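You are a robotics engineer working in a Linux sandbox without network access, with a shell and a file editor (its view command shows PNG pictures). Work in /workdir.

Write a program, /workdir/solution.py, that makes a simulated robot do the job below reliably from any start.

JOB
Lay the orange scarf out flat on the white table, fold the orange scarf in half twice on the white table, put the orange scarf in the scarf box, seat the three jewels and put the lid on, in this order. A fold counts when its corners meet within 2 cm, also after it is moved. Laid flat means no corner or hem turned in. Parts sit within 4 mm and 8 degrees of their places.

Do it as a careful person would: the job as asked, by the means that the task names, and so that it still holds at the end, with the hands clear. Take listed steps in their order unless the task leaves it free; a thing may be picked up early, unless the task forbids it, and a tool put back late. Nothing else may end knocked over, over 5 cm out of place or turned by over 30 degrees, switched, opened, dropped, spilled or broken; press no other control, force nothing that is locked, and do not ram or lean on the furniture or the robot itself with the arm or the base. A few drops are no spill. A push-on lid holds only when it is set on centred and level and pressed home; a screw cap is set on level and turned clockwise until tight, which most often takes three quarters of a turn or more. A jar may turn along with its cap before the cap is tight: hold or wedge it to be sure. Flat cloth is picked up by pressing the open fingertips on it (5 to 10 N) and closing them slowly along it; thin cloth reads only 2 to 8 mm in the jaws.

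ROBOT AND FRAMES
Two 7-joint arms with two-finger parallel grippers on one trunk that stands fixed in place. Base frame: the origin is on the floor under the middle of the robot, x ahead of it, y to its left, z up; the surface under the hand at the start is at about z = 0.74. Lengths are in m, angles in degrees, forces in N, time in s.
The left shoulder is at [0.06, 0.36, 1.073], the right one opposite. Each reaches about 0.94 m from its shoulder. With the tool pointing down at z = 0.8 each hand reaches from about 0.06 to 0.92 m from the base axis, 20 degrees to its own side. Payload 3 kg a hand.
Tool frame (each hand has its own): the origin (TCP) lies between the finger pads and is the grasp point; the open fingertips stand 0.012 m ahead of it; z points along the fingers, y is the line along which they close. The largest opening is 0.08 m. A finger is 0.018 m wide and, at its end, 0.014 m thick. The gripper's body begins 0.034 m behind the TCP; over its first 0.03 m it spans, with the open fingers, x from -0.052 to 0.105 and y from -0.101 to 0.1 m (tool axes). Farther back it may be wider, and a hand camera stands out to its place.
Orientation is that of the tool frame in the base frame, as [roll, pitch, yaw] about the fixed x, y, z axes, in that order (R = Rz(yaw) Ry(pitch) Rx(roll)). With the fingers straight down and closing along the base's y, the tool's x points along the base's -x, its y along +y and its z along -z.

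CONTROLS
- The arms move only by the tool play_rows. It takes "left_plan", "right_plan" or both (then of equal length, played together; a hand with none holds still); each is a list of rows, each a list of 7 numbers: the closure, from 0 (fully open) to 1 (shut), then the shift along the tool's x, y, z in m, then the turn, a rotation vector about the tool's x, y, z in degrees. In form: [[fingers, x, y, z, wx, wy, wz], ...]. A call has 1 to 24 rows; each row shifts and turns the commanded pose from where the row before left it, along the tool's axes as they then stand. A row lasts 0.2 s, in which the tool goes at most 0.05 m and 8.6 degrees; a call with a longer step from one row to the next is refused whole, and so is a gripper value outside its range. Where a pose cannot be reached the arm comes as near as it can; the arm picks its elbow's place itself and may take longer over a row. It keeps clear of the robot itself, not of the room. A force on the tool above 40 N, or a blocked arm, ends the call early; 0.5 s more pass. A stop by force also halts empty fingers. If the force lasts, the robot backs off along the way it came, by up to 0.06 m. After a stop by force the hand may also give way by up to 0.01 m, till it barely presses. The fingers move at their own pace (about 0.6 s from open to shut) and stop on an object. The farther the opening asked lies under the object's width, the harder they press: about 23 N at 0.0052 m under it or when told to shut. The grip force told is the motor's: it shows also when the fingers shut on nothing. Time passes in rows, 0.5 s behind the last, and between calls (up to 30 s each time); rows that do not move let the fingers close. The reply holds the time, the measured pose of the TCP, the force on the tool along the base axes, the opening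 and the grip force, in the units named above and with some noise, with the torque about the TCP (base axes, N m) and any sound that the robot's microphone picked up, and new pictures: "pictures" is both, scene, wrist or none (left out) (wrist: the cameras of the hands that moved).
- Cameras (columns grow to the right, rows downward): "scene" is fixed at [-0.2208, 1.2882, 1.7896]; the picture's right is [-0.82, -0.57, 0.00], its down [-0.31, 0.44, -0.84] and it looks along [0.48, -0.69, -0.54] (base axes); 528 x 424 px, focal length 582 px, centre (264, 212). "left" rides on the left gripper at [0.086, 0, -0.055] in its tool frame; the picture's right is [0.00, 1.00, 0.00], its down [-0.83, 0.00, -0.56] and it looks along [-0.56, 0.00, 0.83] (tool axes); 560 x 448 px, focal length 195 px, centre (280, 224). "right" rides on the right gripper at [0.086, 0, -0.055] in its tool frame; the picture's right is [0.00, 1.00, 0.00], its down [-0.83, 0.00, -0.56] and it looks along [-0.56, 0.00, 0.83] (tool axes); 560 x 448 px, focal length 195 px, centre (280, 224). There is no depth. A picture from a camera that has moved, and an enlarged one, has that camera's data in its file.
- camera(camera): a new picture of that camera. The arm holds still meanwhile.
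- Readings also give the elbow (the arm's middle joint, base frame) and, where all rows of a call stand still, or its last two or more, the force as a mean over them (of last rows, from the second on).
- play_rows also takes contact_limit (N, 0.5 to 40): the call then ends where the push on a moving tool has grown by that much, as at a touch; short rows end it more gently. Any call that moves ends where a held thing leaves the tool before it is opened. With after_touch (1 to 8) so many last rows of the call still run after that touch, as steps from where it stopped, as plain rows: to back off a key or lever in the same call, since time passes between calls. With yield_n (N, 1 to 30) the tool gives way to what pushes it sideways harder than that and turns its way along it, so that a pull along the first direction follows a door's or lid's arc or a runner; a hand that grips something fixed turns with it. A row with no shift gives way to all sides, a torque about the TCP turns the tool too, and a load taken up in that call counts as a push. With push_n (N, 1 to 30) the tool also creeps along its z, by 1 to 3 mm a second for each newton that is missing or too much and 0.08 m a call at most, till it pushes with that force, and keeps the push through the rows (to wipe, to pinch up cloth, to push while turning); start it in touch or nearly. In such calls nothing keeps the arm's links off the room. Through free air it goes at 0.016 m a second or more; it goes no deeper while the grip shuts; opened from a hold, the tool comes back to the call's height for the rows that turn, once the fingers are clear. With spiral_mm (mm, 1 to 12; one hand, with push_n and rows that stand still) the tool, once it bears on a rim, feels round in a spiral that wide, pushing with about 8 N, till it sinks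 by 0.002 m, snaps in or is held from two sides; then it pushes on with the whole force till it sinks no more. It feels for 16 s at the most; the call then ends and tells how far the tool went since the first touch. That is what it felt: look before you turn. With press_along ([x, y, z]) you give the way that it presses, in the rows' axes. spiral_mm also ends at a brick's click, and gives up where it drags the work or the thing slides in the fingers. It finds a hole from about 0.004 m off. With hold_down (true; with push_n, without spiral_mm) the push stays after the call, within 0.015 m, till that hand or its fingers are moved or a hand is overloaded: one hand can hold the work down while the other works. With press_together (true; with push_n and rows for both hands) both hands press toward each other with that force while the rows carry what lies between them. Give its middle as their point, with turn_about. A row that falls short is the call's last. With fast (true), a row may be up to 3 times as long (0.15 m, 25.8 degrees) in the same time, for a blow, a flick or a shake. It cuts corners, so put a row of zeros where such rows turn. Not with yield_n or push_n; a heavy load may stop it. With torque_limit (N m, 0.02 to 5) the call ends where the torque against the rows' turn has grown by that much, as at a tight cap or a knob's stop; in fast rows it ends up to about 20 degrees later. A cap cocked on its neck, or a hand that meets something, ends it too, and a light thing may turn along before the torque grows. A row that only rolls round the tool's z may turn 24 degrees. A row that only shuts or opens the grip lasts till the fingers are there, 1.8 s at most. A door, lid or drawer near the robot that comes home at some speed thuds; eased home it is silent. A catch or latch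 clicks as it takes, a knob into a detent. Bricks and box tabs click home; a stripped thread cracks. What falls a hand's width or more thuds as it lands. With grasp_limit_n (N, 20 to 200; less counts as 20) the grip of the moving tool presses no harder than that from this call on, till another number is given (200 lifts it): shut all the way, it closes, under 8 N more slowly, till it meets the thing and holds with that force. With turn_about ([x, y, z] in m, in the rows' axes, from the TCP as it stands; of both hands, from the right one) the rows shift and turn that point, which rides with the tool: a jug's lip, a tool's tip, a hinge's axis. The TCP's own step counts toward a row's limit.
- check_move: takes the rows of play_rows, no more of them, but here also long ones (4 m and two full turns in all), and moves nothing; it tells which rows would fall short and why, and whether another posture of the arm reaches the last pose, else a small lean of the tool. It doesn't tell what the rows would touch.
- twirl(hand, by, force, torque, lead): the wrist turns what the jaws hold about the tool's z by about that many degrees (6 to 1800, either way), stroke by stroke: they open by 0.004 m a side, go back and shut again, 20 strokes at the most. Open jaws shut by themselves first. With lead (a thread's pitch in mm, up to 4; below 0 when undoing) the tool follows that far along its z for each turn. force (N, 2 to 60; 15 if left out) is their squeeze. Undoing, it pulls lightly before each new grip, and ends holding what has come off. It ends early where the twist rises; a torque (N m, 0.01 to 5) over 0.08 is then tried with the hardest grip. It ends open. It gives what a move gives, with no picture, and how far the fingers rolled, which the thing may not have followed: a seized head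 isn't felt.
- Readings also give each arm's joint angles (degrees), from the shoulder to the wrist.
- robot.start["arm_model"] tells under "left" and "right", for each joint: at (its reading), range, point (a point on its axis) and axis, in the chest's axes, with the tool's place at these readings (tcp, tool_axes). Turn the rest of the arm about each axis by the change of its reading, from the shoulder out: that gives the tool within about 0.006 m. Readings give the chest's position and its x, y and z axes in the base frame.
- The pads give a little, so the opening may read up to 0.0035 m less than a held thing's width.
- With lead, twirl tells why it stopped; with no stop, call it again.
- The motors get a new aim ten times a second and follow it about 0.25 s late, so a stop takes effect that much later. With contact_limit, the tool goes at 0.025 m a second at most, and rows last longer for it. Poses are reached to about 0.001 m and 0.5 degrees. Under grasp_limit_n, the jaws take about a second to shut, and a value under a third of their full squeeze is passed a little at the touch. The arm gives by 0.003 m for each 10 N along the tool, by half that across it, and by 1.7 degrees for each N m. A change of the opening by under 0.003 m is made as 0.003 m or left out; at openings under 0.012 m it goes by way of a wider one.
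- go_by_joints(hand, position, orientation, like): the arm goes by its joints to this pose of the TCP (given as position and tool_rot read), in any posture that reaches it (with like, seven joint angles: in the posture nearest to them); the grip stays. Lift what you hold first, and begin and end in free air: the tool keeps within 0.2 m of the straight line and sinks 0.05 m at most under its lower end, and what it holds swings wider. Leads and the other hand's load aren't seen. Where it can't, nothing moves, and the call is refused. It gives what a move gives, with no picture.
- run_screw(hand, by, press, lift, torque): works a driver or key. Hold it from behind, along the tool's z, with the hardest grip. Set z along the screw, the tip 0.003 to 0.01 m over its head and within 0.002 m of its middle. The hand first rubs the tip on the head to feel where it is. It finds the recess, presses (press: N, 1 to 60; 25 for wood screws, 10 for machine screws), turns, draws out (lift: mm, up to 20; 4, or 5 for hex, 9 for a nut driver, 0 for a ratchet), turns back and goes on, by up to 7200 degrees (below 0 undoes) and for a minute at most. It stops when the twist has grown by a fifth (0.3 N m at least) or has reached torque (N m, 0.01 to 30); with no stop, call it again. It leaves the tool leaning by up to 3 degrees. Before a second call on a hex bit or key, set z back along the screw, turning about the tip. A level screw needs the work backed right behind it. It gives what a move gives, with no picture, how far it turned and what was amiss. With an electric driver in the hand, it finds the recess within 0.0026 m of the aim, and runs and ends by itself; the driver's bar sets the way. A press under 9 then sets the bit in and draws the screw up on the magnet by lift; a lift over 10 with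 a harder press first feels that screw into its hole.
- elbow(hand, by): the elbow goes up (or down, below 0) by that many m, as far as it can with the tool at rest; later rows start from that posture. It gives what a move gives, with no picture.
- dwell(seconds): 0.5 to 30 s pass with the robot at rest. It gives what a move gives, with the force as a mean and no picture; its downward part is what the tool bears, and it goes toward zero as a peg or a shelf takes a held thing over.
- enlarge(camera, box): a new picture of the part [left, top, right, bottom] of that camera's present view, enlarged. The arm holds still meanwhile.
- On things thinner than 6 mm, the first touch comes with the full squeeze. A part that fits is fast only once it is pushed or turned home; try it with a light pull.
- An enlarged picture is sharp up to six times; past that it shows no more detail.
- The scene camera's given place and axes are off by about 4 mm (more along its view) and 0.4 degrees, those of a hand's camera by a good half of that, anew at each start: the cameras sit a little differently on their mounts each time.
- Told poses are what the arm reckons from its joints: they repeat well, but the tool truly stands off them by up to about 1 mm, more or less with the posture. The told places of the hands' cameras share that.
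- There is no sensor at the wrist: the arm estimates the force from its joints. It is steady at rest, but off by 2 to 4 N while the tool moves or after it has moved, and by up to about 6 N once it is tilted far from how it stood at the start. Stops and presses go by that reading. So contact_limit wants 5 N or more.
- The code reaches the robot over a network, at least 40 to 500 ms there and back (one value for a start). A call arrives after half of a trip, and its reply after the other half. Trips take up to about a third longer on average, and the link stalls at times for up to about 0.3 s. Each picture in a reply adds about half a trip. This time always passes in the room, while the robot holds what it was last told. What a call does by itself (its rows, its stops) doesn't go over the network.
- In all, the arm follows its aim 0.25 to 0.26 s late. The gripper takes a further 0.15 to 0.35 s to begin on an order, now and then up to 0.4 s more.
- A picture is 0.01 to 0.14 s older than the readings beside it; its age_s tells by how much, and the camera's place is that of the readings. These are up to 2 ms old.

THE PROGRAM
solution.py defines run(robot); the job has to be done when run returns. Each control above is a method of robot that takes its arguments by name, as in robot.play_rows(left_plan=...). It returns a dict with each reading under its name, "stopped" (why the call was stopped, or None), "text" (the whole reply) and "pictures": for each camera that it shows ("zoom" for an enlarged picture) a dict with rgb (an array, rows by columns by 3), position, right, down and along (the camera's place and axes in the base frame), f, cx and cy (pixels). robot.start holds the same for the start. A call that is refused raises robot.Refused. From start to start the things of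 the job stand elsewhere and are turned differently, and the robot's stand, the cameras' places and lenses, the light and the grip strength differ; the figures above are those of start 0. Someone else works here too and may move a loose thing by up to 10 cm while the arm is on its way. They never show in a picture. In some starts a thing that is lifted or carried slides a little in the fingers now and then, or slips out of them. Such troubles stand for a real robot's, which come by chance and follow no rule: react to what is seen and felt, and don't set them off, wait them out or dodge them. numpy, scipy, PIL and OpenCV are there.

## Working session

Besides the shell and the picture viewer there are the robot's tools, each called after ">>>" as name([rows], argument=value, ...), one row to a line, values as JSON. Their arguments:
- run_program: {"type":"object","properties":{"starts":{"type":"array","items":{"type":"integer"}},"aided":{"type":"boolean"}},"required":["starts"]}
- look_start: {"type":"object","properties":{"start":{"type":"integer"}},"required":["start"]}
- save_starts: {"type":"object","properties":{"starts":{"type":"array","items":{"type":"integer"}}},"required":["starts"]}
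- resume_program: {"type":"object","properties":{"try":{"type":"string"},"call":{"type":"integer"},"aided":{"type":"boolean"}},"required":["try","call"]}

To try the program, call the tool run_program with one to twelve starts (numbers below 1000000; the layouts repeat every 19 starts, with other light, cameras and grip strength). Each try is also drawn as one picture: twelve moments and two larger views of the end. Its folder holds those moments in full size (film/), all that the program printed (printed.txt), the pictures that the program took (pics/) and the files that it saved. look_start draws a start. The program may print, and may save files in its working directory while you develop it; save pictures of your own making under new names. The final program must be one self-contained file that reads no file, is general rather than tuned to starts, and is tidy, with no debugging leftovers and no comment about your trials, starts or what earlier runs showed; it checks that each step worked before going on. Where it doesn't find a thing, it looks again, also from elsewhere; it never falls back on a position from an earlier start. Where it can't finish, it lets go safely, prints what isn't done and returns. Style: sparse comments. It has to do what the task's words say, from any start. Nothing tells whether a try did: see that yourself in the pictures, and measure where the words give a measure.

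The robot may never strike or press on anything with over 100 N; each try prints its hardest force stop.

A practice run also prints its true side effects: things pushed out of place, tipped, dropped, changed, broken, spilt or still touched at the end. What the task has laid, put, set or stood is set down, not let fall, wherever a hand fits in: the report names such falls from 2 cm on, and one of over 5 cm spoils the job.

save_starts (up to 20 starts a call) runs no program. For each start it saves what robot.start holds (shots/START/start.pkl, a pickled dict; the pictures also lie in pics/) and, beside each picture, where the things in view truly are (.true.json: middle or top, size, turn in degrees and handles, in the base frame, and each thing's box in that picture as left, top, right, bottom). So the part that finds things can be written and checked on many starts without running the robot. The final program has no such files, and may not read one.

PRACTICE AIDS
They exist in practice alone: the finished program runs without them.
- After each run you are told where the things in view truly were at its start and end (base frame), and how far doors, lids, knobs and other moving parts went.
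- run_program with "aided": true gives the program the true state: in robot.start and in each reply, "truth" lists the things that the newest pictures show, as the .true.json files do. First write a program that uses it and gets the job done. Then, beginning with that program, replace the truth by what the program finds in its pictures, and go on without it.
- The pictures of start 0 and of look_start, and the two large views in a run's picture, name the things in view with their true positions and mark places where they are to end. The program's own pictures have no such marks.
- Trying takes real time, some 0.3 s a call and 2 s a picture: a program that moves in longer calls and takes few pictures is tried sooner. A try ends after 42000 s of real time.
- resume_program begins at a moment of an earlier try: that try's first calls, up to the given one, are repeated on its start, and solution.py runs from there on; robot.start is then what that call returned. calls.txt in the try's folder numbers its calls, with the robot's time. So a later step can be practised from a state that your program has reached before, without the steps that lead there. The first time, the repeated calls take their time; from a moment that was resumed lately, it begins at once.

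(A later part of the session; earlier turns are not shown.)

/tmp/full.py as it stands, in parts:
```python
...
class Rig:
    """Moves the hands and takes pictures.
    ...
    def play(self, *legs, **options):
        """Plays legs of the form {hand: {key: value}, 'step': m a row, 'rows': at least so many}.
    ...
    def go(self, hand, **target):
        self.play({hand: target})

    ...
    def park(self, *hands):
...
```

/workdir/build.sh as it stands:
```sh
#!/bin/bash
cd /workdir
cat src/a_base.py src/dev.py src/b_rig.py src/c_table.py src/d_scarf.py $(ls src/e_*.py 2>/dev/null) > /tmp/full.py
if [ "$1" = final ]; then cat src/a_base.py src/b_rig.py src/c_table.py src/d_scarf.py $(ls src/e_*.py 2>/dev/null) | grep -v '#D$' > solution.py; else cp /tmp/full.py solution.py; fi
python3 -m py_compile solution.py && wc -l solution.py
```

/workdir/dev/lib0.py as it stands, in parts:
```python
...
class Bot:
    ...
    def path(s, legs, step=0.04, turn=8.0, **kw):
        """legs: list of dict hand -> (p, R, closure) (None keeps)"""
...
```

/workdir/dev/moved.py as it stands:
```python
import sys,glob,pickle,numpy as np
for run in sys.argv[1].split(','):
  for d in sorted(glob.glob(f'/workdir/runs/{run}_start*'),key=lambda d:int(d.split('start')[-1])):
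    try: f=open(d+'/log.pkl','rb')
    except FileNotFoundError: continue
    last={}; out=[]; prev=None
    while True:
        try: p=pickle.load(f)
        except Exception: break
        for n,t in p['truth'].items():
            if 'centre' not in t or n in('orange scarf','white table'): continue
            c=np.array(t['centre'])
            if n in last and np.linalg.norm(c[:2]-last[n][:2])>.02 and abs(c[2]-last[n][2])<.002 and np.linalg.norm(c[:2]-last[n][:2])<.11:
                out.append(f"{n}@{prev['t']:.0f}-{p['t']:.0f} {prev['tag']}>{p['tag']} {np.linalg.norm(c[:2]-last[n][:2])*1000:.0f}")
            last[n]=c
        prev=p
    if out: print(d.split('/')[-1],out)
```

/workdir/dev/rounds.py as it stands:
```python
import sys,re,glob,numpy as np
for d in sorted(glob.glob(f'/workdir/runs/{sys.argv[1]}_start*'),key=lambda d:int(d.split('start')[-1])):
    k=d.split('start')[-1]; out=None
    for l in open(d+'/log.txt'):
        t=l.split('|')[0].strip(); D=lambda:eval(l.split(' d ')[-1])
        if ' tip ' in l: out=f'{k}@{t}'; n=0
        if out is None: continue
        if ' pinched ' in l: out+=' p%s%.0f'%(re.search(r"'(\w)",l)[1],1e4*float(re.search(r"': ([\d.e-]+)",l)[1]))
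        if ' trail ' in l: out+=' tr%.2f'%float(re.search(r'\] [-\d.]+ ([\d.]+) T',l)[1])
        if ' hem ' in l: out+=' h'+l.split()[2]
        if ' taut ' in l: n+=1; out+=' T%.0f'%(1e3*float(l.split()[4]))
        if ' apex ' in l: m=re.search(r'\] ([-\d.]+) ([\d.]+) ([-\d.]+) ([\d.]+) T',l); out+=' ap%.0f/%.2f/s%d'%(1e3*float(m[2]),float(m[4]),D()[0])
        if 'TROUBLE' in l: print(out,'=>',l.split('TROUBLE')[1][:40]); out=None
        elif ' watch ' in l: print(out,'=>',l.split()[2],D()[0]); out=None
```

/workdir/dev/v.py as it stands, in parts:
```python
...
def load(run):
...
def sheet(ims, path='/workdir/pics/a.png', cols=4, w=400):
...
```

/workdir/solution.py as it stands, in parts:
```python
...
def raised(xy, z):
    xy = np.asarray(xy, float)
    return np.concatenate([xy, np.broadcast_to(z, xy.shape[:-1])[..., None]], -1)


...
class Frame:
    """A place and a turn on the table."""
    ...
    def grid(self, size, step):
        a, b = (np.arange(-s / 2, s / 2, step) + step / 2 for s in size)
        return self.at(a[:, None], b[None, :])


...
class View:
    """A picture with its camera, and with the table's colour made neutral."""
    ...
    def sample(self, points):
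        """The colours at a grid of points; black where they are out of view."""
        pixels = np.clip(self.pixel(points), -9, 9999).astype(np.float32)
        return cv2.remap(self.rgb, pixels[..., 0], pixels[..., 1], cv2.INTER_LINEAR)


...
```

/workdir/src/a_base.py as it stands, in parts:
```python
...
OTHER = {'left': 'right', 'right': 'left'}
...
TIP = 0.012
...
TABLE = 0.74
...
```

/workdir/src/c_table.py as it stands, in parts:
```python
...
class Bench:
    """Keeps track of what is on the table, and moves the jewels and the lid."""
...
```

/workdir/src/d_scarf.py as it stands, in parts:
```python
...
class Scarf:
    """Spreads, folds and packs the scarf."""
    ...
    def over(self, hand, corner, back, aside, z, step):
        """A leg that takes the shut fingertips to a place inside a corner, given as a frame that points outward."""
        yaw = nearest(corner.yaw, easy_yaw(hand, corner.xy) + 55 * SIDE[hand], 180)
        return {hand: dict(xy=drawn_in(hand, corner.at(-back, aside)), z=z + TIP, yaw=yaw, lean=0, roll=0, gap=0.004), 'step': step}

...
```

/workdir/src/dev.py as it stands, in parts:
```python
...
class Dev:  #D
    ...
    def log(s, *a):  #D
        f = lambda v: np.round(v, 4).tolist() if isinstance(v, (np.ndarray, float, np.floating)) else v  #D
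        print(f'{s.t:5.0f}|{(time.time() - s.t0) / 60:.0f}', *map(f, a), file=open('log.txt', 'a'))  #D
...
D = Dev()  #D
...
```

```bash
cd /workdir && cp -r src old/src_048 && python3 dev/s.py 048 all 'TROUBLE|CAP|CRASH|Done|Not done|Giving|packed' 175 30 | cut -c1-175; python3 dev/lay4.py 048
```

```text
== 139
802|108 TROUBLE the second corner was not pinched [lay_flat,open_out,take_apex] {L: [.54,.121,1.1,-.4,-.1,-.1],R: [.428,-.203,.78,41.702,-.3,-.3]} {L: .0794,R: .0028}
1054|142 TROUBLE a hand did not reach its pose [lay_flat,lay_again,slip_out,play] {L: [.4,.181,.773,-82.991,.365,34.799],R: [.406,-.142,.775,89.731,.122,-34.7]} {L: .0199,R: .
1377|175 CAP
== 140
103|9 TROUBLE the pinch is too thick to be safe [lay_flat,open_out,pick_up] {L: [.537,-.101,.773,34.3,.1,.1],R: [.359,-.599,1.05,-.101,-.3,.2]} {L: .0088,R: .0801}
642|78 packed 31466 0 [-.0995,-.1315] [.0885,.0585] [173,183,174,178] [4,0,5,9] .26 d [4,5,6,8,9,11]
649|78 packed 31460 0 [-.0995,-.1315] [.0885,.0585] [174,183,173,178] [4,0,3,9] .26 d [4,5,6,8,9,10]
807|90 TROUBLE stopped in row 4 (R hand): the held thing L the tool [run,close_box,bring_to_L,move,take_lid,grip,play] {L: [.361,.599,1.052,.101,-.2,-.2],R: [.765,-.396,.835,8
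839|91 TROUBLE stopped in row 11 (R hand): the held thing L the tool [run,close_box,bring_to_L,move,set_down,carry,play] {L: [.36,.601,1.051,-.099,.1,.3],R: [.57,-.007,.838,-.
Done.
== 141
778|95 packed 31094 0 [-.0995,-.1205] [.0885,.0545] [174,178,170,184] [3,1,2,11] .25 d [8,9,10,11,13,15]
785|95 packed 30999 0 [-.0995,-.1205] [.0885,.0545] [174,176,168,183] [2,1,2,11] .25 d [8,8,10,10,13,15]
Done.
== 142
1315|175 CAP
== 143
1116|150 packed 32630 0 [-.0945,-.1155] [.0935,.0675] [174,184,181,180] [4,2,4,7] .26 d [3,8,9,10,11,12]
1123|150 packed 32631 0 [-.0955,-.1155] [.0935,.0675] [174,184,181,180] [4,2,4,7] .26 d [4,7,8,10,11,11]
1224|160 TROUBLE stopped in row 20 (R hand): the held thing L the tool [run,seat,bring_to_L,move,set_down,carry,play] {L: [.361,.601,1.05,-.199,-.2,-.3],R: [.514,-.046,.822,14
1292|164 TROUBLE stopped in row 4 (R hand): the held thing L the tool [run,close_box,bring_to_L,move,set_down,carry,play] {L: [.36,.6,1.05,.1,.0,-.1],R: [.632,-.254,.839,-20.2
Done.
== 144
783|98 packed 33428 0 [-.0955,-.1295] [.0925,.0585] [179,186,179,184] [3,5,6,0] .26 d [6,6,9,11,12,13]
791|98 packed 33668 0 [-.0945,-.1305] [.0955,.0575] [179,188,178,185] [3,5,6,0] .26 d [6,7,8,12,13,14]
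Done.
== 145
362|58 TROUBLE stopped in row 17 (L hand): force 50 N [lay_flat,smooth,wipe,play] {L: [.605,.053,.78,-61.585,.5,1.7],R: [.688,-.165,.754,-61.6,.0,.2]} {L: .004,R: .0036}
785|99 packed 31361 0 [-.0975,-.1305] [.0925,.0575] [173,178,179,174] [2,2,2,3] .26 d [1,8,9,12,19,20]
792|100 packed 31446 0 [-.0965,-.1305] [.0925,.0585] [174,178,179,174] [3,3,3,2] .26 d [2,8,9,12,19,20]
804|100 TROUBLE the ring was missed [run,seat,bring_to_L,move,take_jewel,grip] {L: [.361,.601,1.048,-.2,.1,.0],R: [.445,-.44,.765,3.5,.1,-.1]} {L: .08,R: .0}
Done.
== 146
740|97 packed 31998 0 [-.1005,-.1285] [.0975,.0665] [178,176,172,188] [2,2,1,6] .26 d [4,6,7,8,9,9]
748|98 packed 31910 0 [-.1005,-.1295] [.0965,.0665] [178,177,171,186] [2,3,1,5] .26 d [4,6,7,8,9,9]
Done.
== 147
71|5 TROUBLE something slipped from the fingers [clear_with_L,move,set_down,carry] {L: [.494,.547,.822,65.101,.3,.2],R: [.36,-.598,1.05,.0,.0,.0]} {L: .0095,R: .0801}
566|70 packed 31909 0 [-.0945,-.1355] [.0985,.0625] [181,178,177,177] [7,4,0,1] .26 d [2,5,6,18,19,21]
572|70 packed 32048 0 [-.0945,-.1355] [.0985,.0625] [181,178,178,177] [7,5,0,1] .26 d [2,5,6,16,18,19]
644|74 TROUBLE stopped in row 12 (L hand): the held thing L the tool [run,seat,insert,carry,play] {L: [.672,.422,.821,-97.2,.2,-.1],R: [.364,-.6,1.052,.301,-.3,-.2]} {L: .0,R:
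Done.
== 148
915|113 packed 32207 0 [-.0875,-.1215] [.0935,.0685] [176,177,178,184] [5,2,2,1] .26 d [5,6,7,12,17,17]
922|113 packed 32132 0 [-.0885,-.1205] [.0935,.0685] [176,175,177,185] [5,0,2,0] .26 d [5,6,7,11,15,16]
1017|118 TROUBLE the square brooch was missed [run,seat,take_jewel,grip] {L: [.447,.492,.76,-38.6,.0,.1],R: [.359,-.6,1.05,.2,.3,-.0]} {L: .0,R: .0774}
Done.
== 149
69|4 TROUBLE the square brooch was missed [clear_with_L,move,take_jewel,grip] {L: [.462,-.168,.76,-103.602,.4,-.3],R: [.36,-.6,1.05,-.1,-.2,.1]} {L: .0,R: .08}
773|96 packed 30796 0 [-.0825,-.1205] [.0975,.0555] [175,176,172,176] [5,3,2,1] .26 d [3,5,5,8,9,11]
784|96 packed 30927 0 [-.0825,-.1205] [.0975,.0565] [175,175,172,178] [5,2,2,2] .26 d [3,5,5,9,9,12]
Done.
== 150
677|81 packed 28790 0 [-.1015,-.1305] [.0965,.0485] [149,175,188,173] [1,3,8,6] .24 d [6,6,8,9,9,11]
685|82 packed 29118 0 [-.1015,-.1305] [.0965,.0475] [149,176,186,174] [0,2,7,4] .24 d [4,5,9,9,9,10]
Done.
048_140 | fold2 0,-8/0,-1/-3,-2 | wiped 0,-8/0,-1/-3,-2 | box -3,-11/-4,-4/-8,-4 | end -3,-10/-2,-3/-8,-3
048_141 | fold2 -2,-11/2,0/-4,-3 | wiped -2,-10/2,1/-4,-2 | box -6,-12/-4,-3/-13,-6 | end -6,-12/-4,-3/-12,-6
048_143 | fold2 -1,-10/2,-7/-4,-1 | wiped -1,-10/3,-6/-3,0 | box -3,-11/-3,-8/-10,-4 | end -3,-11/-4,-7/-9,-3
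048_144 | fold2 6,0/8,-8/2,-17 | wiped 6,0/16,5/14,7 | box 6,-2/12,3/7,5 | end 6,-2/12,3/8,5
048_145 | fold2 0,-1/-5,-3/-11,-3 | wiped 0,-1/-5,-3/-11,-3 | box -0,-1/-9,-3/-16,-4 | end -1,-2/-9,-3/-17,-5
048_146 | fold2 0,-3/6,1/0,-1 | wiped 0,-3/6,1/0,-1 | box -3,-5/1,-0/-9,-0 | end -3,-5/1,-0/-9,-0
048_147 | fold2 -3,-4/-1,-2/-9,-1 | wiped -3,-4/-1,-2/-9,-1 | box -2,-6/-1,-5/-11,-5 | end -2,-6/-1,-5/-10,-5
048_148 | fold2 6,-3/8,-2/-6,-14 | wiped 6,-3/8,-2/1,-4 | box 4,-4/3,-3/-5,-7 | end 4,-4/3,-3/-5,-4
048_149 | fold2 0,0/7,-1/2,-7 | wiped 0,0/7,-1/2,-7 | box -2,-3/3,-4/-4,-10 | end -2,-3/3,-5/-3,-11
048_150 | fold2 -6,1/4,-2/-3,1 | wiped -6,1/3,-2/-3,1 | box -5,-3/3,-7/-7,-8 | end -4,-3/5,-8/-4,-7
fold2 mean [[0.0, -3.9], [3.1, -2.5], [-3.6, -4.8]] sd [[3.5, 4.1], [4.1, 2.7], [4.1, 5.7]]
wiped mean [[0.0, -3.8], [3.9, -1.0], [-1.6, -1.2]] sd [[3.5, 3.9], [5.5, 2.8], [6.5, 3.5]]
box mean [[-1.4, -5.7], [0.1, -3.5], [-7.6, -4.3]] sd [[3.5, 3.9], [5.2, 3.1], [5.9, 3.9]]
end mean [[-1.3, -5.7], [0.3, -3.6], [-7.0, -3.9]] sd [[3.4, 3.6], [5.3, 3.1], [6.1, 4.0]]
```

```bash
cd /workdir && python3 dev/rounds.py 048 | cut -c1-140; python3 dev/flatq.py 048
```

```text
139@112 pl28 tr0.15 h-1 pr21 T388 ap242/0.31/s68 pl21 T291 => 0.795 145
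139@393 pl24 tr0.28 tr0.27 h-1 pr21 T438 ap251/0.31/s60 pl21 T215 => 0.795 233
139@497 pl24 tr0.33 h-1 pr24 T394 ap247/0.29/s76 pl21 T219 => 0.824 254
139@613 pl18 tr0.31 h-1 pr21 T439 ap256/0.31/s117 pl21 T290 => 0.728 150
139@738 pl18 tr0.17 h1 pr32 T439 ap188/0.38/s12 pr794 =>  the second corner was not pinched ['run
139@828 pl32 tr0.29 h1 pr24 T439 ap322/0.31/s120 pl21 T290 => 0.892 216
140@87 pl88 =>  the pinch is too thick to be safe ['run
140@124 pl21 tr0.21 h1 pr24 T413 ap314/0.31/s83 pl24 T291 => 0.894 225
141@62 pl20 tr0.27 h1 pr24 T345 ap314/0.32/s85 pl24 T290 => 0.58 39
141@201 pl20 tr0.30 h-1 pr20 T440 ap244/0.31/s36 pl20 T291 => 0.908 210
142@62 pl23 tr0.24 h-1 pr23 T438 ap259/0.29/s42 pl23 T220 => 0.718 175
142@220 pl27 tr0.29 h-1 pr0 tr0.33 h-1 pr21 T393 ap287/0.29/s63 pl23 T290 => 0.86 195
142@642 pl25 tr0.25 h-1 pr23 T411 ap235/0.29/s70 pl19 T240 => 0.958 290
142@822 pl21 tr0.36 h-1 pr23 T438 ap261/0.30/s136 pl21 T290 => 0.71 148
142@933 pl21 tr0.35 h1 pr0 tr0.37 h1 pr21 T439 ap316/0.28/s90 pl21 T289 => 0.943 290
143@64 pl21 tr0.26 h-1 pr18 T438 ap259/0.35/s38 pl27 T216 => 0.848 256
143@301 pl21 tr0.28 h-1 pr21 T438 ap275/0.28/s45 pl18 T290 => 0.701 169
143@420 pl27 tr0.26 h1 pr24 T440 ap237/0.29/s115 pl21 T206 => 0.722 209
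143@537 pl21 tr0.38 h-1 pr27 T436 ap272/0.30/s75 pl24 T290 => 0.495 85
143@654 pl24 tr0.22 h-1 pr24 T413 ap306/0.31/s91 pl21 T290 => 0.727 129
144@90 pl21 tr0.29 h-1 pr23 T316 ap332/0.30/s145 pl23 T290 => 0.554 65
144@243 pl16 tr0.30 h-1 pr18 T440 ap291/0.30/s118 pl23 T289 => 0.845 156
145@82 pl18 tr0.27 h-1 pr16 T301 ap278/0.48/s173 pl22 T290 => 0.72 128
145@240 pl20 tr0.33 h1 pr18 T299 ap270/0.48/s182 pl20 T250 => 0.853 247
146@68 pl19 tr0.17 h1 pr19 T438 ap258/0.30/s96 pl23 T220 => 0.832 285
146@216 pl23 tr0.30 h-1 pr19 T439 ap316/0.29/s88 pl23 T291 => 0.852 180
147@87 pl24 tr0.21 h-1 pr22 T356 ap339/0.32/s85 pl22 T289 => 0.898 297
148@90 pl22 tr0.27 h-1 pr29 T342 ap250/0.31/s121 pl26 T248 => 0.414 137
148@248 pl24 tr0.23 h-1 pr26 T408 ap228/0.36/s26 pl26 T200 => 0.423 38
148@361 pl22 tr0.22 h1 pr22 T435 ap287/0.33/s114 pl26 T290 => 0.927 214
149@113 pl22 tr0.30 h-1 pr22 T376 ap259/0.25/s100 pl19 T222 => 0.767 204
149@257 pl22 tr0.22 h1 pr26 T373 ap313/0.31/s107 pl19 T289 => 0.899 226
150@94 pl27 tr0.27 h-1 pr19 T407 ap262/0.33/s55 pl23 T217 => 0.912 275
048_140   436 miss [2, 1, 9, 0] true 2,1,z1 -1,-8,z1 0,1,z1 -0,-7,z12 0.98
048_141   571 miss [0, 1, 0, 0] true 4,12,z4 0,-12,z9 2,-0,z6 0,-1,z9 0.98
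048_143   893 miss [0, 2, 8, 1] true 0,4,z1 -0,-14,z7 3,0,z1 -2,-3,z10 0.96
048_144   554 miss [0, 5, 4, 11] true -1,1,z4 1,1,z16 1,-4,z1 -16,-1,z1 0.98
048_145   566 miss [4, 4, 4, 8] true 1,-0,z1 2,-0,z1 3,-1,z1 1,-4,z1 0.98
048_146   513 miss [0, 2, 6, 1] true 2,3,z1 0,1,z1 6,2,z1 1,1,z5 0.98
048_147   359 miss [0, 2, 6, 1] true 2,2,z1 -0,-0,z1 2,5,z3 -0,-1,z1 0.99
048_148   691 miss [0, 6, 4, 15] true 1,2,z3 -2,-0,z15 0,1,z1 -10,-9,z1 0.99
048_149   553 miss [7, 1, 1, 3] true 5,3,z1 -0,-0,z2 2,1,z1 -1,-0,z1 1.0
048_150   445 miss [5, 5, 2, 0] true 1,1,z1 -0,-1,z1 2,4,z1 -0,-0,z7 0.98
```

```bash
cd /workdir && grep -H "force on the tool\|passed its limit" runs/048_start*/log.txt | grep -v "contact" | sed 's/runs.048_start//; s/log.txt//' | cut -c1-220; echo; python3 dev/s.py 048 145 'survey|watch|wiped|TROUBLE|TEXT|work' 210 1 | tail -12; python3 dev/moved.py 048 | cut -c1-250;  python3 dev/s.py 048 142 'watch|TROUBLE|overhang|scooped|tip |hung' 130 5 | tail -42
```

```text
140/:  896|94    TEXT ['stopped in row 7 (left hand): the force on the tool passed its limit at 40 N (the readings are from after the stop); the commanded pose is now the measured one']
143/:  662|95    TEXT ['stopped in row 8 (left hand): the force on the tool passed its limit at 40 N (the readings are from after the stop); the commanded pose is now the measured one']
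143/: 1148|152    TEXT ['stopped in row 12 (left hand): the force on the tool passed its limit at 40 N (the readings are from after the stop); the commanded pose is now the measured one']
145/:  362|58    TEXT ['stopped in row 17 (left hand): the force on the tool passed its limit at 50 N (the readings are from after the stop); the commanded pose is now the measured one']
145/:Trying again: stopped in row 17 (left hand): the force on the tool passed its limit at 50 N (the readings are from after the stop); the commanded pose is now the measured one.
145/:  362|58 TROUBLE stopped in row 17 (left hand): the force on the tool passed its limit at 50 N (the readings are from after the stop); the commanded pose is now the measured one ['run', 'fold_and_pack', 'lay_flat', 
148/:  370|57    TEXT ['stopped in row 6 (left hand): the force on the tool passed its limit at 40 N (the readings are from after the stop); the commanded pose is now the measured one']

518|73 wiped L (-1,1) [.0,.6,.5]
534|75 wiped R (1,-1) [-.9,-.5,3.9]
559|78 wiped L (1,1) [-.8,.7,.2]
566|79 watch 1.015 sides [352,357,352,346] miss [4,4,4,8] 3 .98 d [344,349,351,354,493,496]
584|80 watch 1.017 sides [357,355,349,348] miss [8,3,2,9] -1 .97 d [340,352,352,355,493,495]
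627|84 watch .51 sides [362,178,345,172] miss [3,4,5,0] -1 .5 d [1,5,341,341,342,342]
644|85 watch .512 sides [361,178,347,173] miss [3,4,6,1] -1 .5 d [1,4,342,342,344,344]
669|87 watch .509 sides [172,356,182,343] miss [0,3,6,7] 1 .48 d [2,3,340,340,341,341]
717|91 watch .263 sides [180,180,180,174] miss [3,7,1,4] 2 .26 d [1,5,6,8,13,13]
728|92 watch .263 sides [180,180,180,175] miss [3,7,1,5] 2 .26 d [1,5,6,7,12,13]
748|95 watch .264 sides [176,180,180,183] miss [7,4,6,1] 43 .26 d [4,7,10,11,18,21]
...
048_start143 ['scarf box lid@1282-1301 measure>survey 70']
048_start144 ['scarf box lid@126-162 measure>outline 51']
048_start145 ['scarf box lid@113-133 measure>close_look 38', 'scarf box@345-373 outline>survey 33', 'scarf ring@798-812 close_look>survey 56']
048_start146 ['scarf box lid@102-140 measure>outline 53']
048_start148 ['square brooch@1011-1027 close_look>survey 93']
048_start149 ['square brooch@63-80 close_look>survey 53', 'scarf box lid@150-187 measure>outline 100']
048_start150 ['scarf box lid@130-167 measure>outline 65']
== 142
62|4 watch .235 sides [240,149,222,122] miss [28,44,29,20] -16 .19 d [70,86,114,116,151,164]
62|4 tip [.6248,.1907] -57.2232
220|37 watch .718 sides [266,328,246,358] miss [8,4,0,1] 0 .7 d [175,251,271,325,355,372]
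220|37 tip [.7307,.1512] 39.8967
345|58 watch .86 sides [349,265,338,362] miss [9,4,6,13] 14 .82 d [195,305,345,346,361,459]
373|61 watch .873 sides [335,274,351,356] miss [0,0,23,12] 18 .85 d [209,314,333,348,370,464]
391|62 watch .883 sides [336,294,347,352] miss [1,5,39,10] -5 .85 d [216,308,335,346,367,468]
391|62 overhang [.0145,.0135]
413|64 scooped -.005 1 [.0021,.0019] .86 d [219,308,335,349,368,470]
419|65 hung .11 d [333,344,344,349,483,485]
439|67 watch .993 sides [338,345,353,350] miss [0,0,9,3] 0 .96 d [341,349,350,351,489,494]
492|72 watch .825 sides [350,368,279,266] miss [1,24,4,0] 7 .81 d [258,340,353,354,424,494]
509|74 watch .926 sides [339,325,333,337] miss [1,0,0,0] 2 .91 d [331,339,340,351,471,491]
509|74 overhang [.0165,.0045]
524|75 watch .888 sides [339,317,335,317] miss [0,3,1,0] 1 .87 d [319,327,340,346,462,480]
524|75 overhang [.0105,.0075]
539|76 watch .868 sides [343,296,337,313] miss [3,0,0,0] 1 .85 d [311,316,340,345,454,474]
539|76 overhang [.0095,.0105]
560|78 scooped -.005 1 [.0021,.0029] .87 d [286,317,338,344,450,460]
566|79 hung .13 d [273,321,335,346,447,456]
587|81 watch .915 sides [336,315,352,325] miss [0,2,1,2] -1 .88 d [287,333,347,347,462,467]
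642|85 watch .799 sides [343,313,288,280] miss [0,1,0,0] 3 .77 d [293,294,324,347,428,463]
642|85 tip [.452,-.0866] -120.0643
767|102 watch .958 sides [358,349,308,353] miss [14,7,0,6] -1 .92 d [290,334,344,349,450,479]
822|108 watch .827 sides [280,362,346,279] miss [0,5,19,11] 4 .8 d [270,314,332,344,403,486]
822|108 tip [.3995,-.0496] 34.4965
933|122 watch .71 sides [268,203,371,363] miss [12,1,17,25] 6 .67 d [148,236,321,356,356,356]
933|123 tip [.4198,.1102] -20.0306
1056|147 watch .943 sides [353,317,329,361] miss [11,7,3,3] 9 .91 d [290,317,347,348,437,480]
1149|158 watch .852 sides [334,320,285,337] miss [6,0,5,1] 9 .82 d [265,324,332,344,416,475]
1167|160 watch .936 sides [328,329,337,349] miss [0,0,8,3] 4 .9 d [317,327,328,347,429,501]
1167|160 overhang [.0195,.0195]
1188|163 scooped -.005 1 [.0019,.0021] .91 d [318,327,333,347,434,500]
1194|164 hung .13 d [313,330,331,349,443,490]
1213|166 watch .987 sides [337,336,349,359] miss [0,0,11,3] 1 .95 d [327,329,341,353,449,503]
1272|172 watch .825 sides [348,366,266,286] miss [3,26,5,0] 12 .79 d [280,311,338,351,404,494]
1288|173 watch .934 sides [342,348,317,328] miss [0,5,4,0] 4 .9 d [323,336,339,343,443,502]
1288|173 overhang [.0205,.0245]
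1309|174 scooped -.005 1 [.0021,.0019] .9 d [324,337,338,344,445,502]
```

```bash
cd /workdir && python3 dev/s.py 048 142 'wiped|TEXT' 150 5 | head -24; python3 - <<'EOF'
import sys,re; sys.path[:0]=['/workdir/dev','/workdir']
import numpy as np,cv2
from v import load,sheet
import solution as S
P=load('048_start142'); ims=[]
for t in (439,492,587,642,767,822,1213,1272):
    p=[p for p in P if p['t']<=t+.6][-1]; v=S.View(p['pic'],p['white'],p['mount'])
    F=S.Frame((.61,.02)); im=np.clip(v.sample(S.raised(F.grid((.52,.65),.0012),.742)),0,255).astype(np.uint8)[::-1,::-1].copy(); ims.append((im,str(t)))
sheet(ims,cols=4,w=400)
EOF
```

```text
== 142
365|60 wiped L (-1,1) [-1.0,-.2,1.7]
460|70 wiped R (1,-1) [2.0,.9,5.5]
485|72 wiped L (1,1) [-1.6,.4,5.4]
608|83 wiped R (1,-1) [.5,2.1,-.1]
634|85 wiped L (1,1) [-.5,.7,4.0]
789|104 wiped L (-1,1) [-.4,1.5,5.0]
815|107 wiped R (-1,-1) [.9,2.2,4.2]
1069|149 [L hand OOR: row 18 (row 18: the arm would meet the other arm; short by .006 m and .0 degrees)]
1077|150 wiped L (-1,1) [-2.4,1.9,4.2]
1093|152 wiped R (1,-1) [.4,1.8,.9]
1125|155 wiped L (1,1) [-.5,.2,1.6]
1142|157 wiped R (-1,-1) [-.1,1.7,5.1]
1234|168 wiped R (1,-1) [.2,1.6,-.2]
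1262|171 wiped L (1,1) [.1,2.2,7.3]
```

View /workdir/pics/a.png

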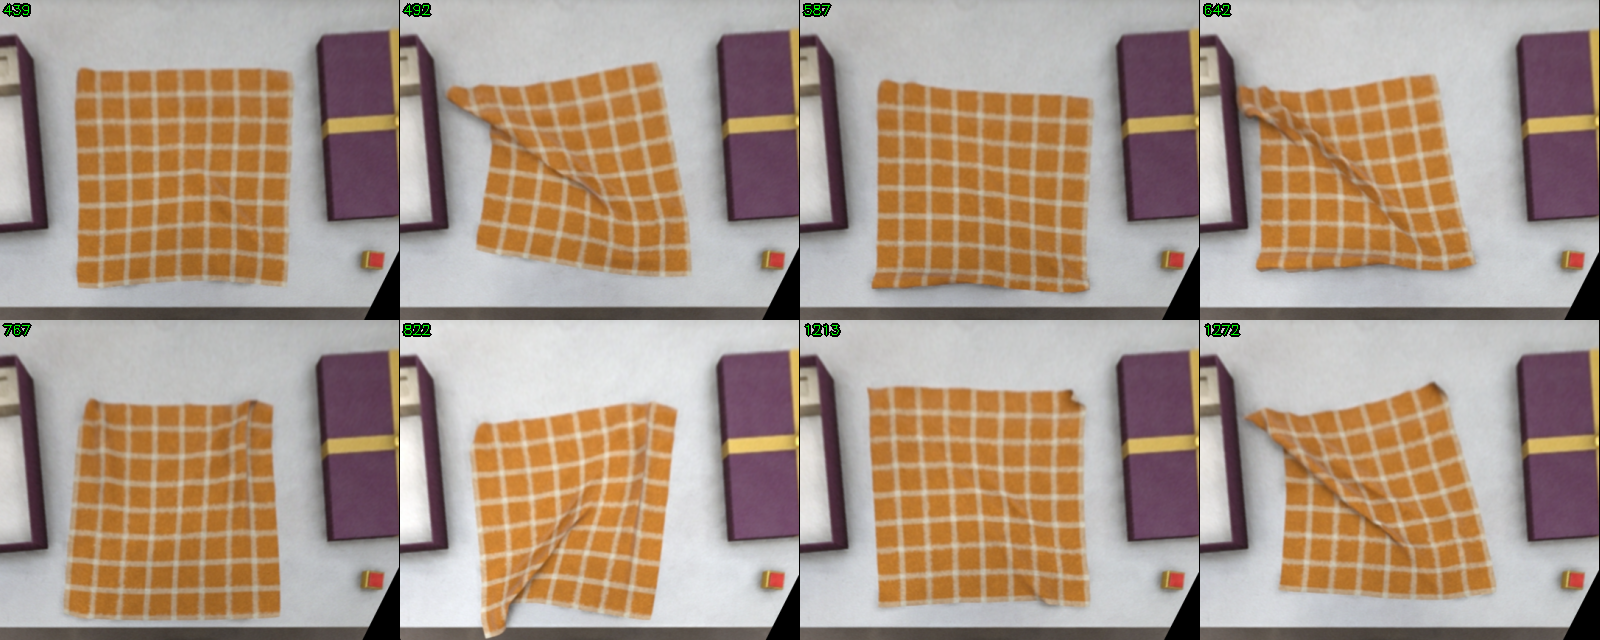

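```bash
cd /workdir && python3 - <<'EOF'
import sys,re; sys.path[:0]=['/workdir/dev','/workdir']
import numpy as np,cv2
from v import load,sheet
import solution as S
ims=[]
for k,ts in (('145',(345,400)),('143',(654,)),('148',(361,))):
  P=load('048_start'+k)
  for t in ts:
    p=[p for p in P if p['t']<=t+.6 and p['tag']=='outline'][-1]; v=S.View(p['pic'],p['white'],p['mount'])
    F=S.Frame((.6,0)); im=np.clip(v.sample(S.raised(F.grid((.52,.65),.001),.742)),0,255).astype(np.uint8)[::-1,::-1].copy(); ims.append((im,f"{k} {p['t']:.0f}"))
sheet(ims,cols=2,w=650)
EOF
for a in "143 662" "143 1148" "140 896" "148 370"; do set -- $a; echo "-- $a"; grep -B3 -A2 "^ *$2|.*passed its limit" runs/048_start$1/log.txt | sed -E 's/ T \[\[.*//' | cut -c1-200; done; head -c 600 runs/048_start145/calls.txt
```

```text
-- 143 662
  651|95 swing left [-122, -45, 125, 88, 39, 67, -5] [1, -13, 1, 136, 0, 56, 2]
  654|95 watch 0.495 sides [251, 142, 349, 319] miss [2, 8, 0, 35] -1
  654|95 tip [0.4266, 0.1043] -19.7543
  662|95    TEXT ['stopped in row 8 (left hand): the force on the tool passed its limit at 40 N (the readings are from after the stop); the commanded pose is now the measured one']
  672|97 pinched {'left': 0.0024}
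  679|97 swing right [-70, -32, 30, 149, 17, 60, -53] [-37, -27, -1, 149, 0, 58, -37]
-- 143 1148
 1126|151 box [0.7249, 0.4157] 26.7209 ([0.725, 0.416, 0.763], 27.0, 0)
 1131|151 close ring [0.4303, -0.2283] 0.0 ([0.43, -0.228, 0.752], 100.0, 0)
 1137|151 grip ring 0.0273 [0.4299, -0.2279, 0.7641, -73.1984, 0.3, 0.3] ([0.43, -0.228, 0.752], 100.0, 0)
 1148|152    TEXT ['stopped in row 12 (left hand): the force on the tool passed its limit at 40 N (the readings are from after the stop); the commanded pose is now the measured one']
 1148|152 insert ring [0.6157, 0.4816] [0.6155, 0.4813, 0.7804, -63.4, 0.2, 0.0] 0.0136 ([0.616, 0.481, 0.768], 106.0, 0) ([0.725, 0.416, 0.763], 27.0, 0)
 1158|153 pressed ring 0.0004 ([0.616, 0.481, 0.768], 106.0, 0) ([0.725, 0.416, 0.763], 27.0, 0)
-- 140 896
  880|93 grip lid 0.0227 [0.5667, -0.0051, 0.7765, -0.2995, -0.3, -0.1] ([0.567, -0.005, 0.762], 0.0, 0)
  884|93 ribbon [0.0748, -0.1163] [-0.0001, -0.0023] [0.0226, 0.0233] ([0.685, 0.344, 0.824], -67.0, 0) [0.6845, 0.3438, 0.839, -67.8005, -0.1, 0.3]
  890|93 insert lid [0.6854, 0.3421] [0.685, 0.3425, 0.8044, -68.7998, -0.1, -0.1] 0.0186 ([0.685, 0.343, 0.789], -68.0, 0) ([0.685, 0.342, 0.763], -68.0, 0)
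  896|94    TEXT ['stopped in row 7 (left hand): the force on the tool passed its limit at 40 N (the readings are from after the stop); the commanded pose is now the measured one']
  897|94 pressed lid 0.0003 ([0.685, 0.343, 0.789], -68.0, 0) ([0.686, 0.342, 0.763], -68.0, 0)
Done.
-- 148 370
  356|56 swing right [-124, -45, 132, 83, 34, 66, -87] [0, -13, 1, 136, 0, 56, 2]
  361|56 watch 0.423 sides [251, 477, 192, 167] miss [4, 63, 12, 0] -44
  361|56 tip [0.4414, 0.1122] 4.7684
  370|57    TEXT ['stopped in row 6 (left hand): the force on the tool passed its limit at 40 N (the readings are from after the stop); the commanded pose is now the measured one']
  380|59 pinched {'left': 0.0022}
  386|60 swing right [-16, -29, -21, 149, -12, 58, -28] [-36, -27, -1, 149, -1, 57, -37]
1 2.1 s play_rows
2 2.2 s enlarge
3 2.4 s enlarge
4 5.0 s play_rows
5 5.1 s enlarge
6 10.7 s play_rows
7 13.1 s play_rows
8 13.2 s enlarge
9 16.0 s play_rows
10 16.1 s enlarge
11 19.0 s play_rows
12 19.1 s enlarge
13 22.7 s play_rows
14 26.4 s play_rows
15 26.5 s enlarge
16 30.0 s play_rows
17 30.1 s enlarge
18 32.9 s play_rows
19 33.0 s enlarge
20 37.4 s play_rows
21 37.5 s enlarge
22 40.1 s play_rows
23 40.3 s enlarge
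24 41.9 s play_rows
25 43.7 s play_rows
26 45.4 s play_rows
27 47.0 s play_rows
28 50.6 s play_rows
29 52.8 s play_rows
30 55.7 s play_rows
31 57.5 s play_rows
32 61.0 s play_r
```

View /workdir/pics/a.png

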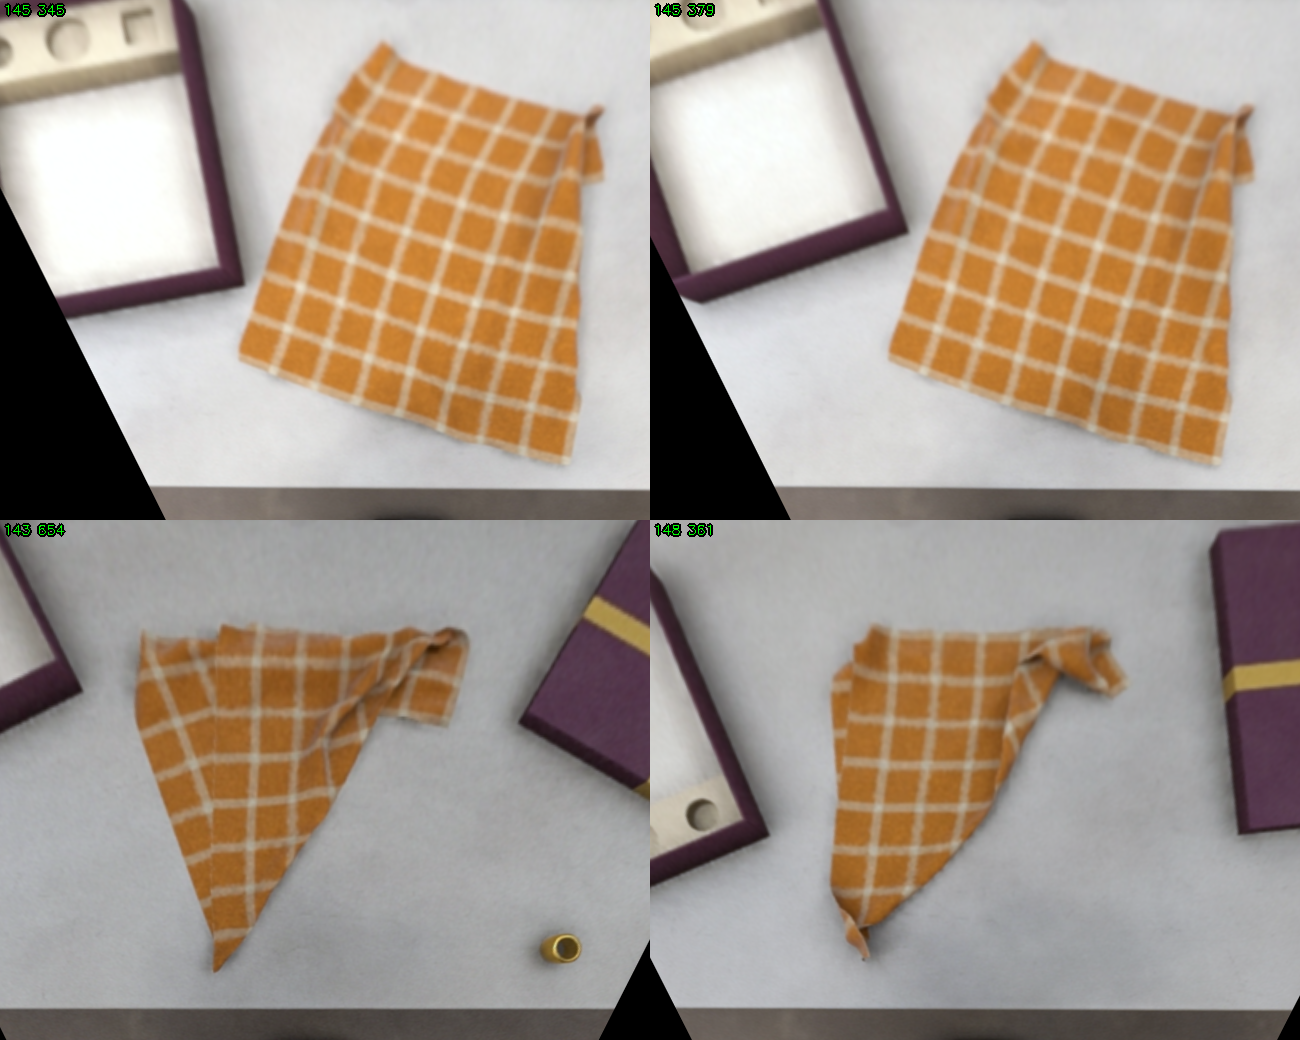

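```bash
cd /workdir && cat > src/e_probe.py <<'EOF'


def run(robot):
    rig = Rig(robot); sc = Scarf(rig, Bench(rig)); out = []
    for hand, c in (('left', Frame((0.79, 0.19), 45)), ('left', Frame((0.39, 0.19), 135)), ('right', Frame((0.79, -0.14), -45)), ('right', Frame((0.39, -0.14), -135))):
        z = TABLE + 0.003
        rig.park(OTHER[hand])
        rig.play(sc.over(hand, c, 0.07, 0, 0.86, 0.048))
        rig.play(sc.over(hand, c, 0.07, 0, z + 0.08, 0.048), sc.over(hand, c, 0.07, 0, z + 0.035, 0.045), sc.over(hand, c, 0.07, 0, z, 0.012), sc.over(hand, c, 0.03, 0, z, 0.01))
        a = rig.pose[hand][2]
        rig.play({hand: {}, 'rows': 8}, push_n=6); b = rig.pose[hand][2]; f = D.last[hand + '_contact_force'][2]
        rig.go(hand, z=TABLE + 0.04)
        rig.play(sc.over(hand, c, 0.03, 0, TABLE + 0.02, 0.035)); rig.play(sc.over(hand, c, 0.03, 0, TABLE - 0.004, 0.005), contact_limit=12)
        d = rig.pose[hand][2]; g = D.last[hand + '_contact_force'][2]
        out.append('%.1f %.1f(%.0f) %.1f(%.0f)' % (1e3 * (a - TABLE - TIP), 1e3 * (b - TABLE - TIP), f, 1e3 * (d - TABLE - TIP), g))
        rig.go(hand, z=0.9)
    D.log('PROBE', ' | '.join(out))
EOF
./build.sh
```

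```text
1590 solution.py
```

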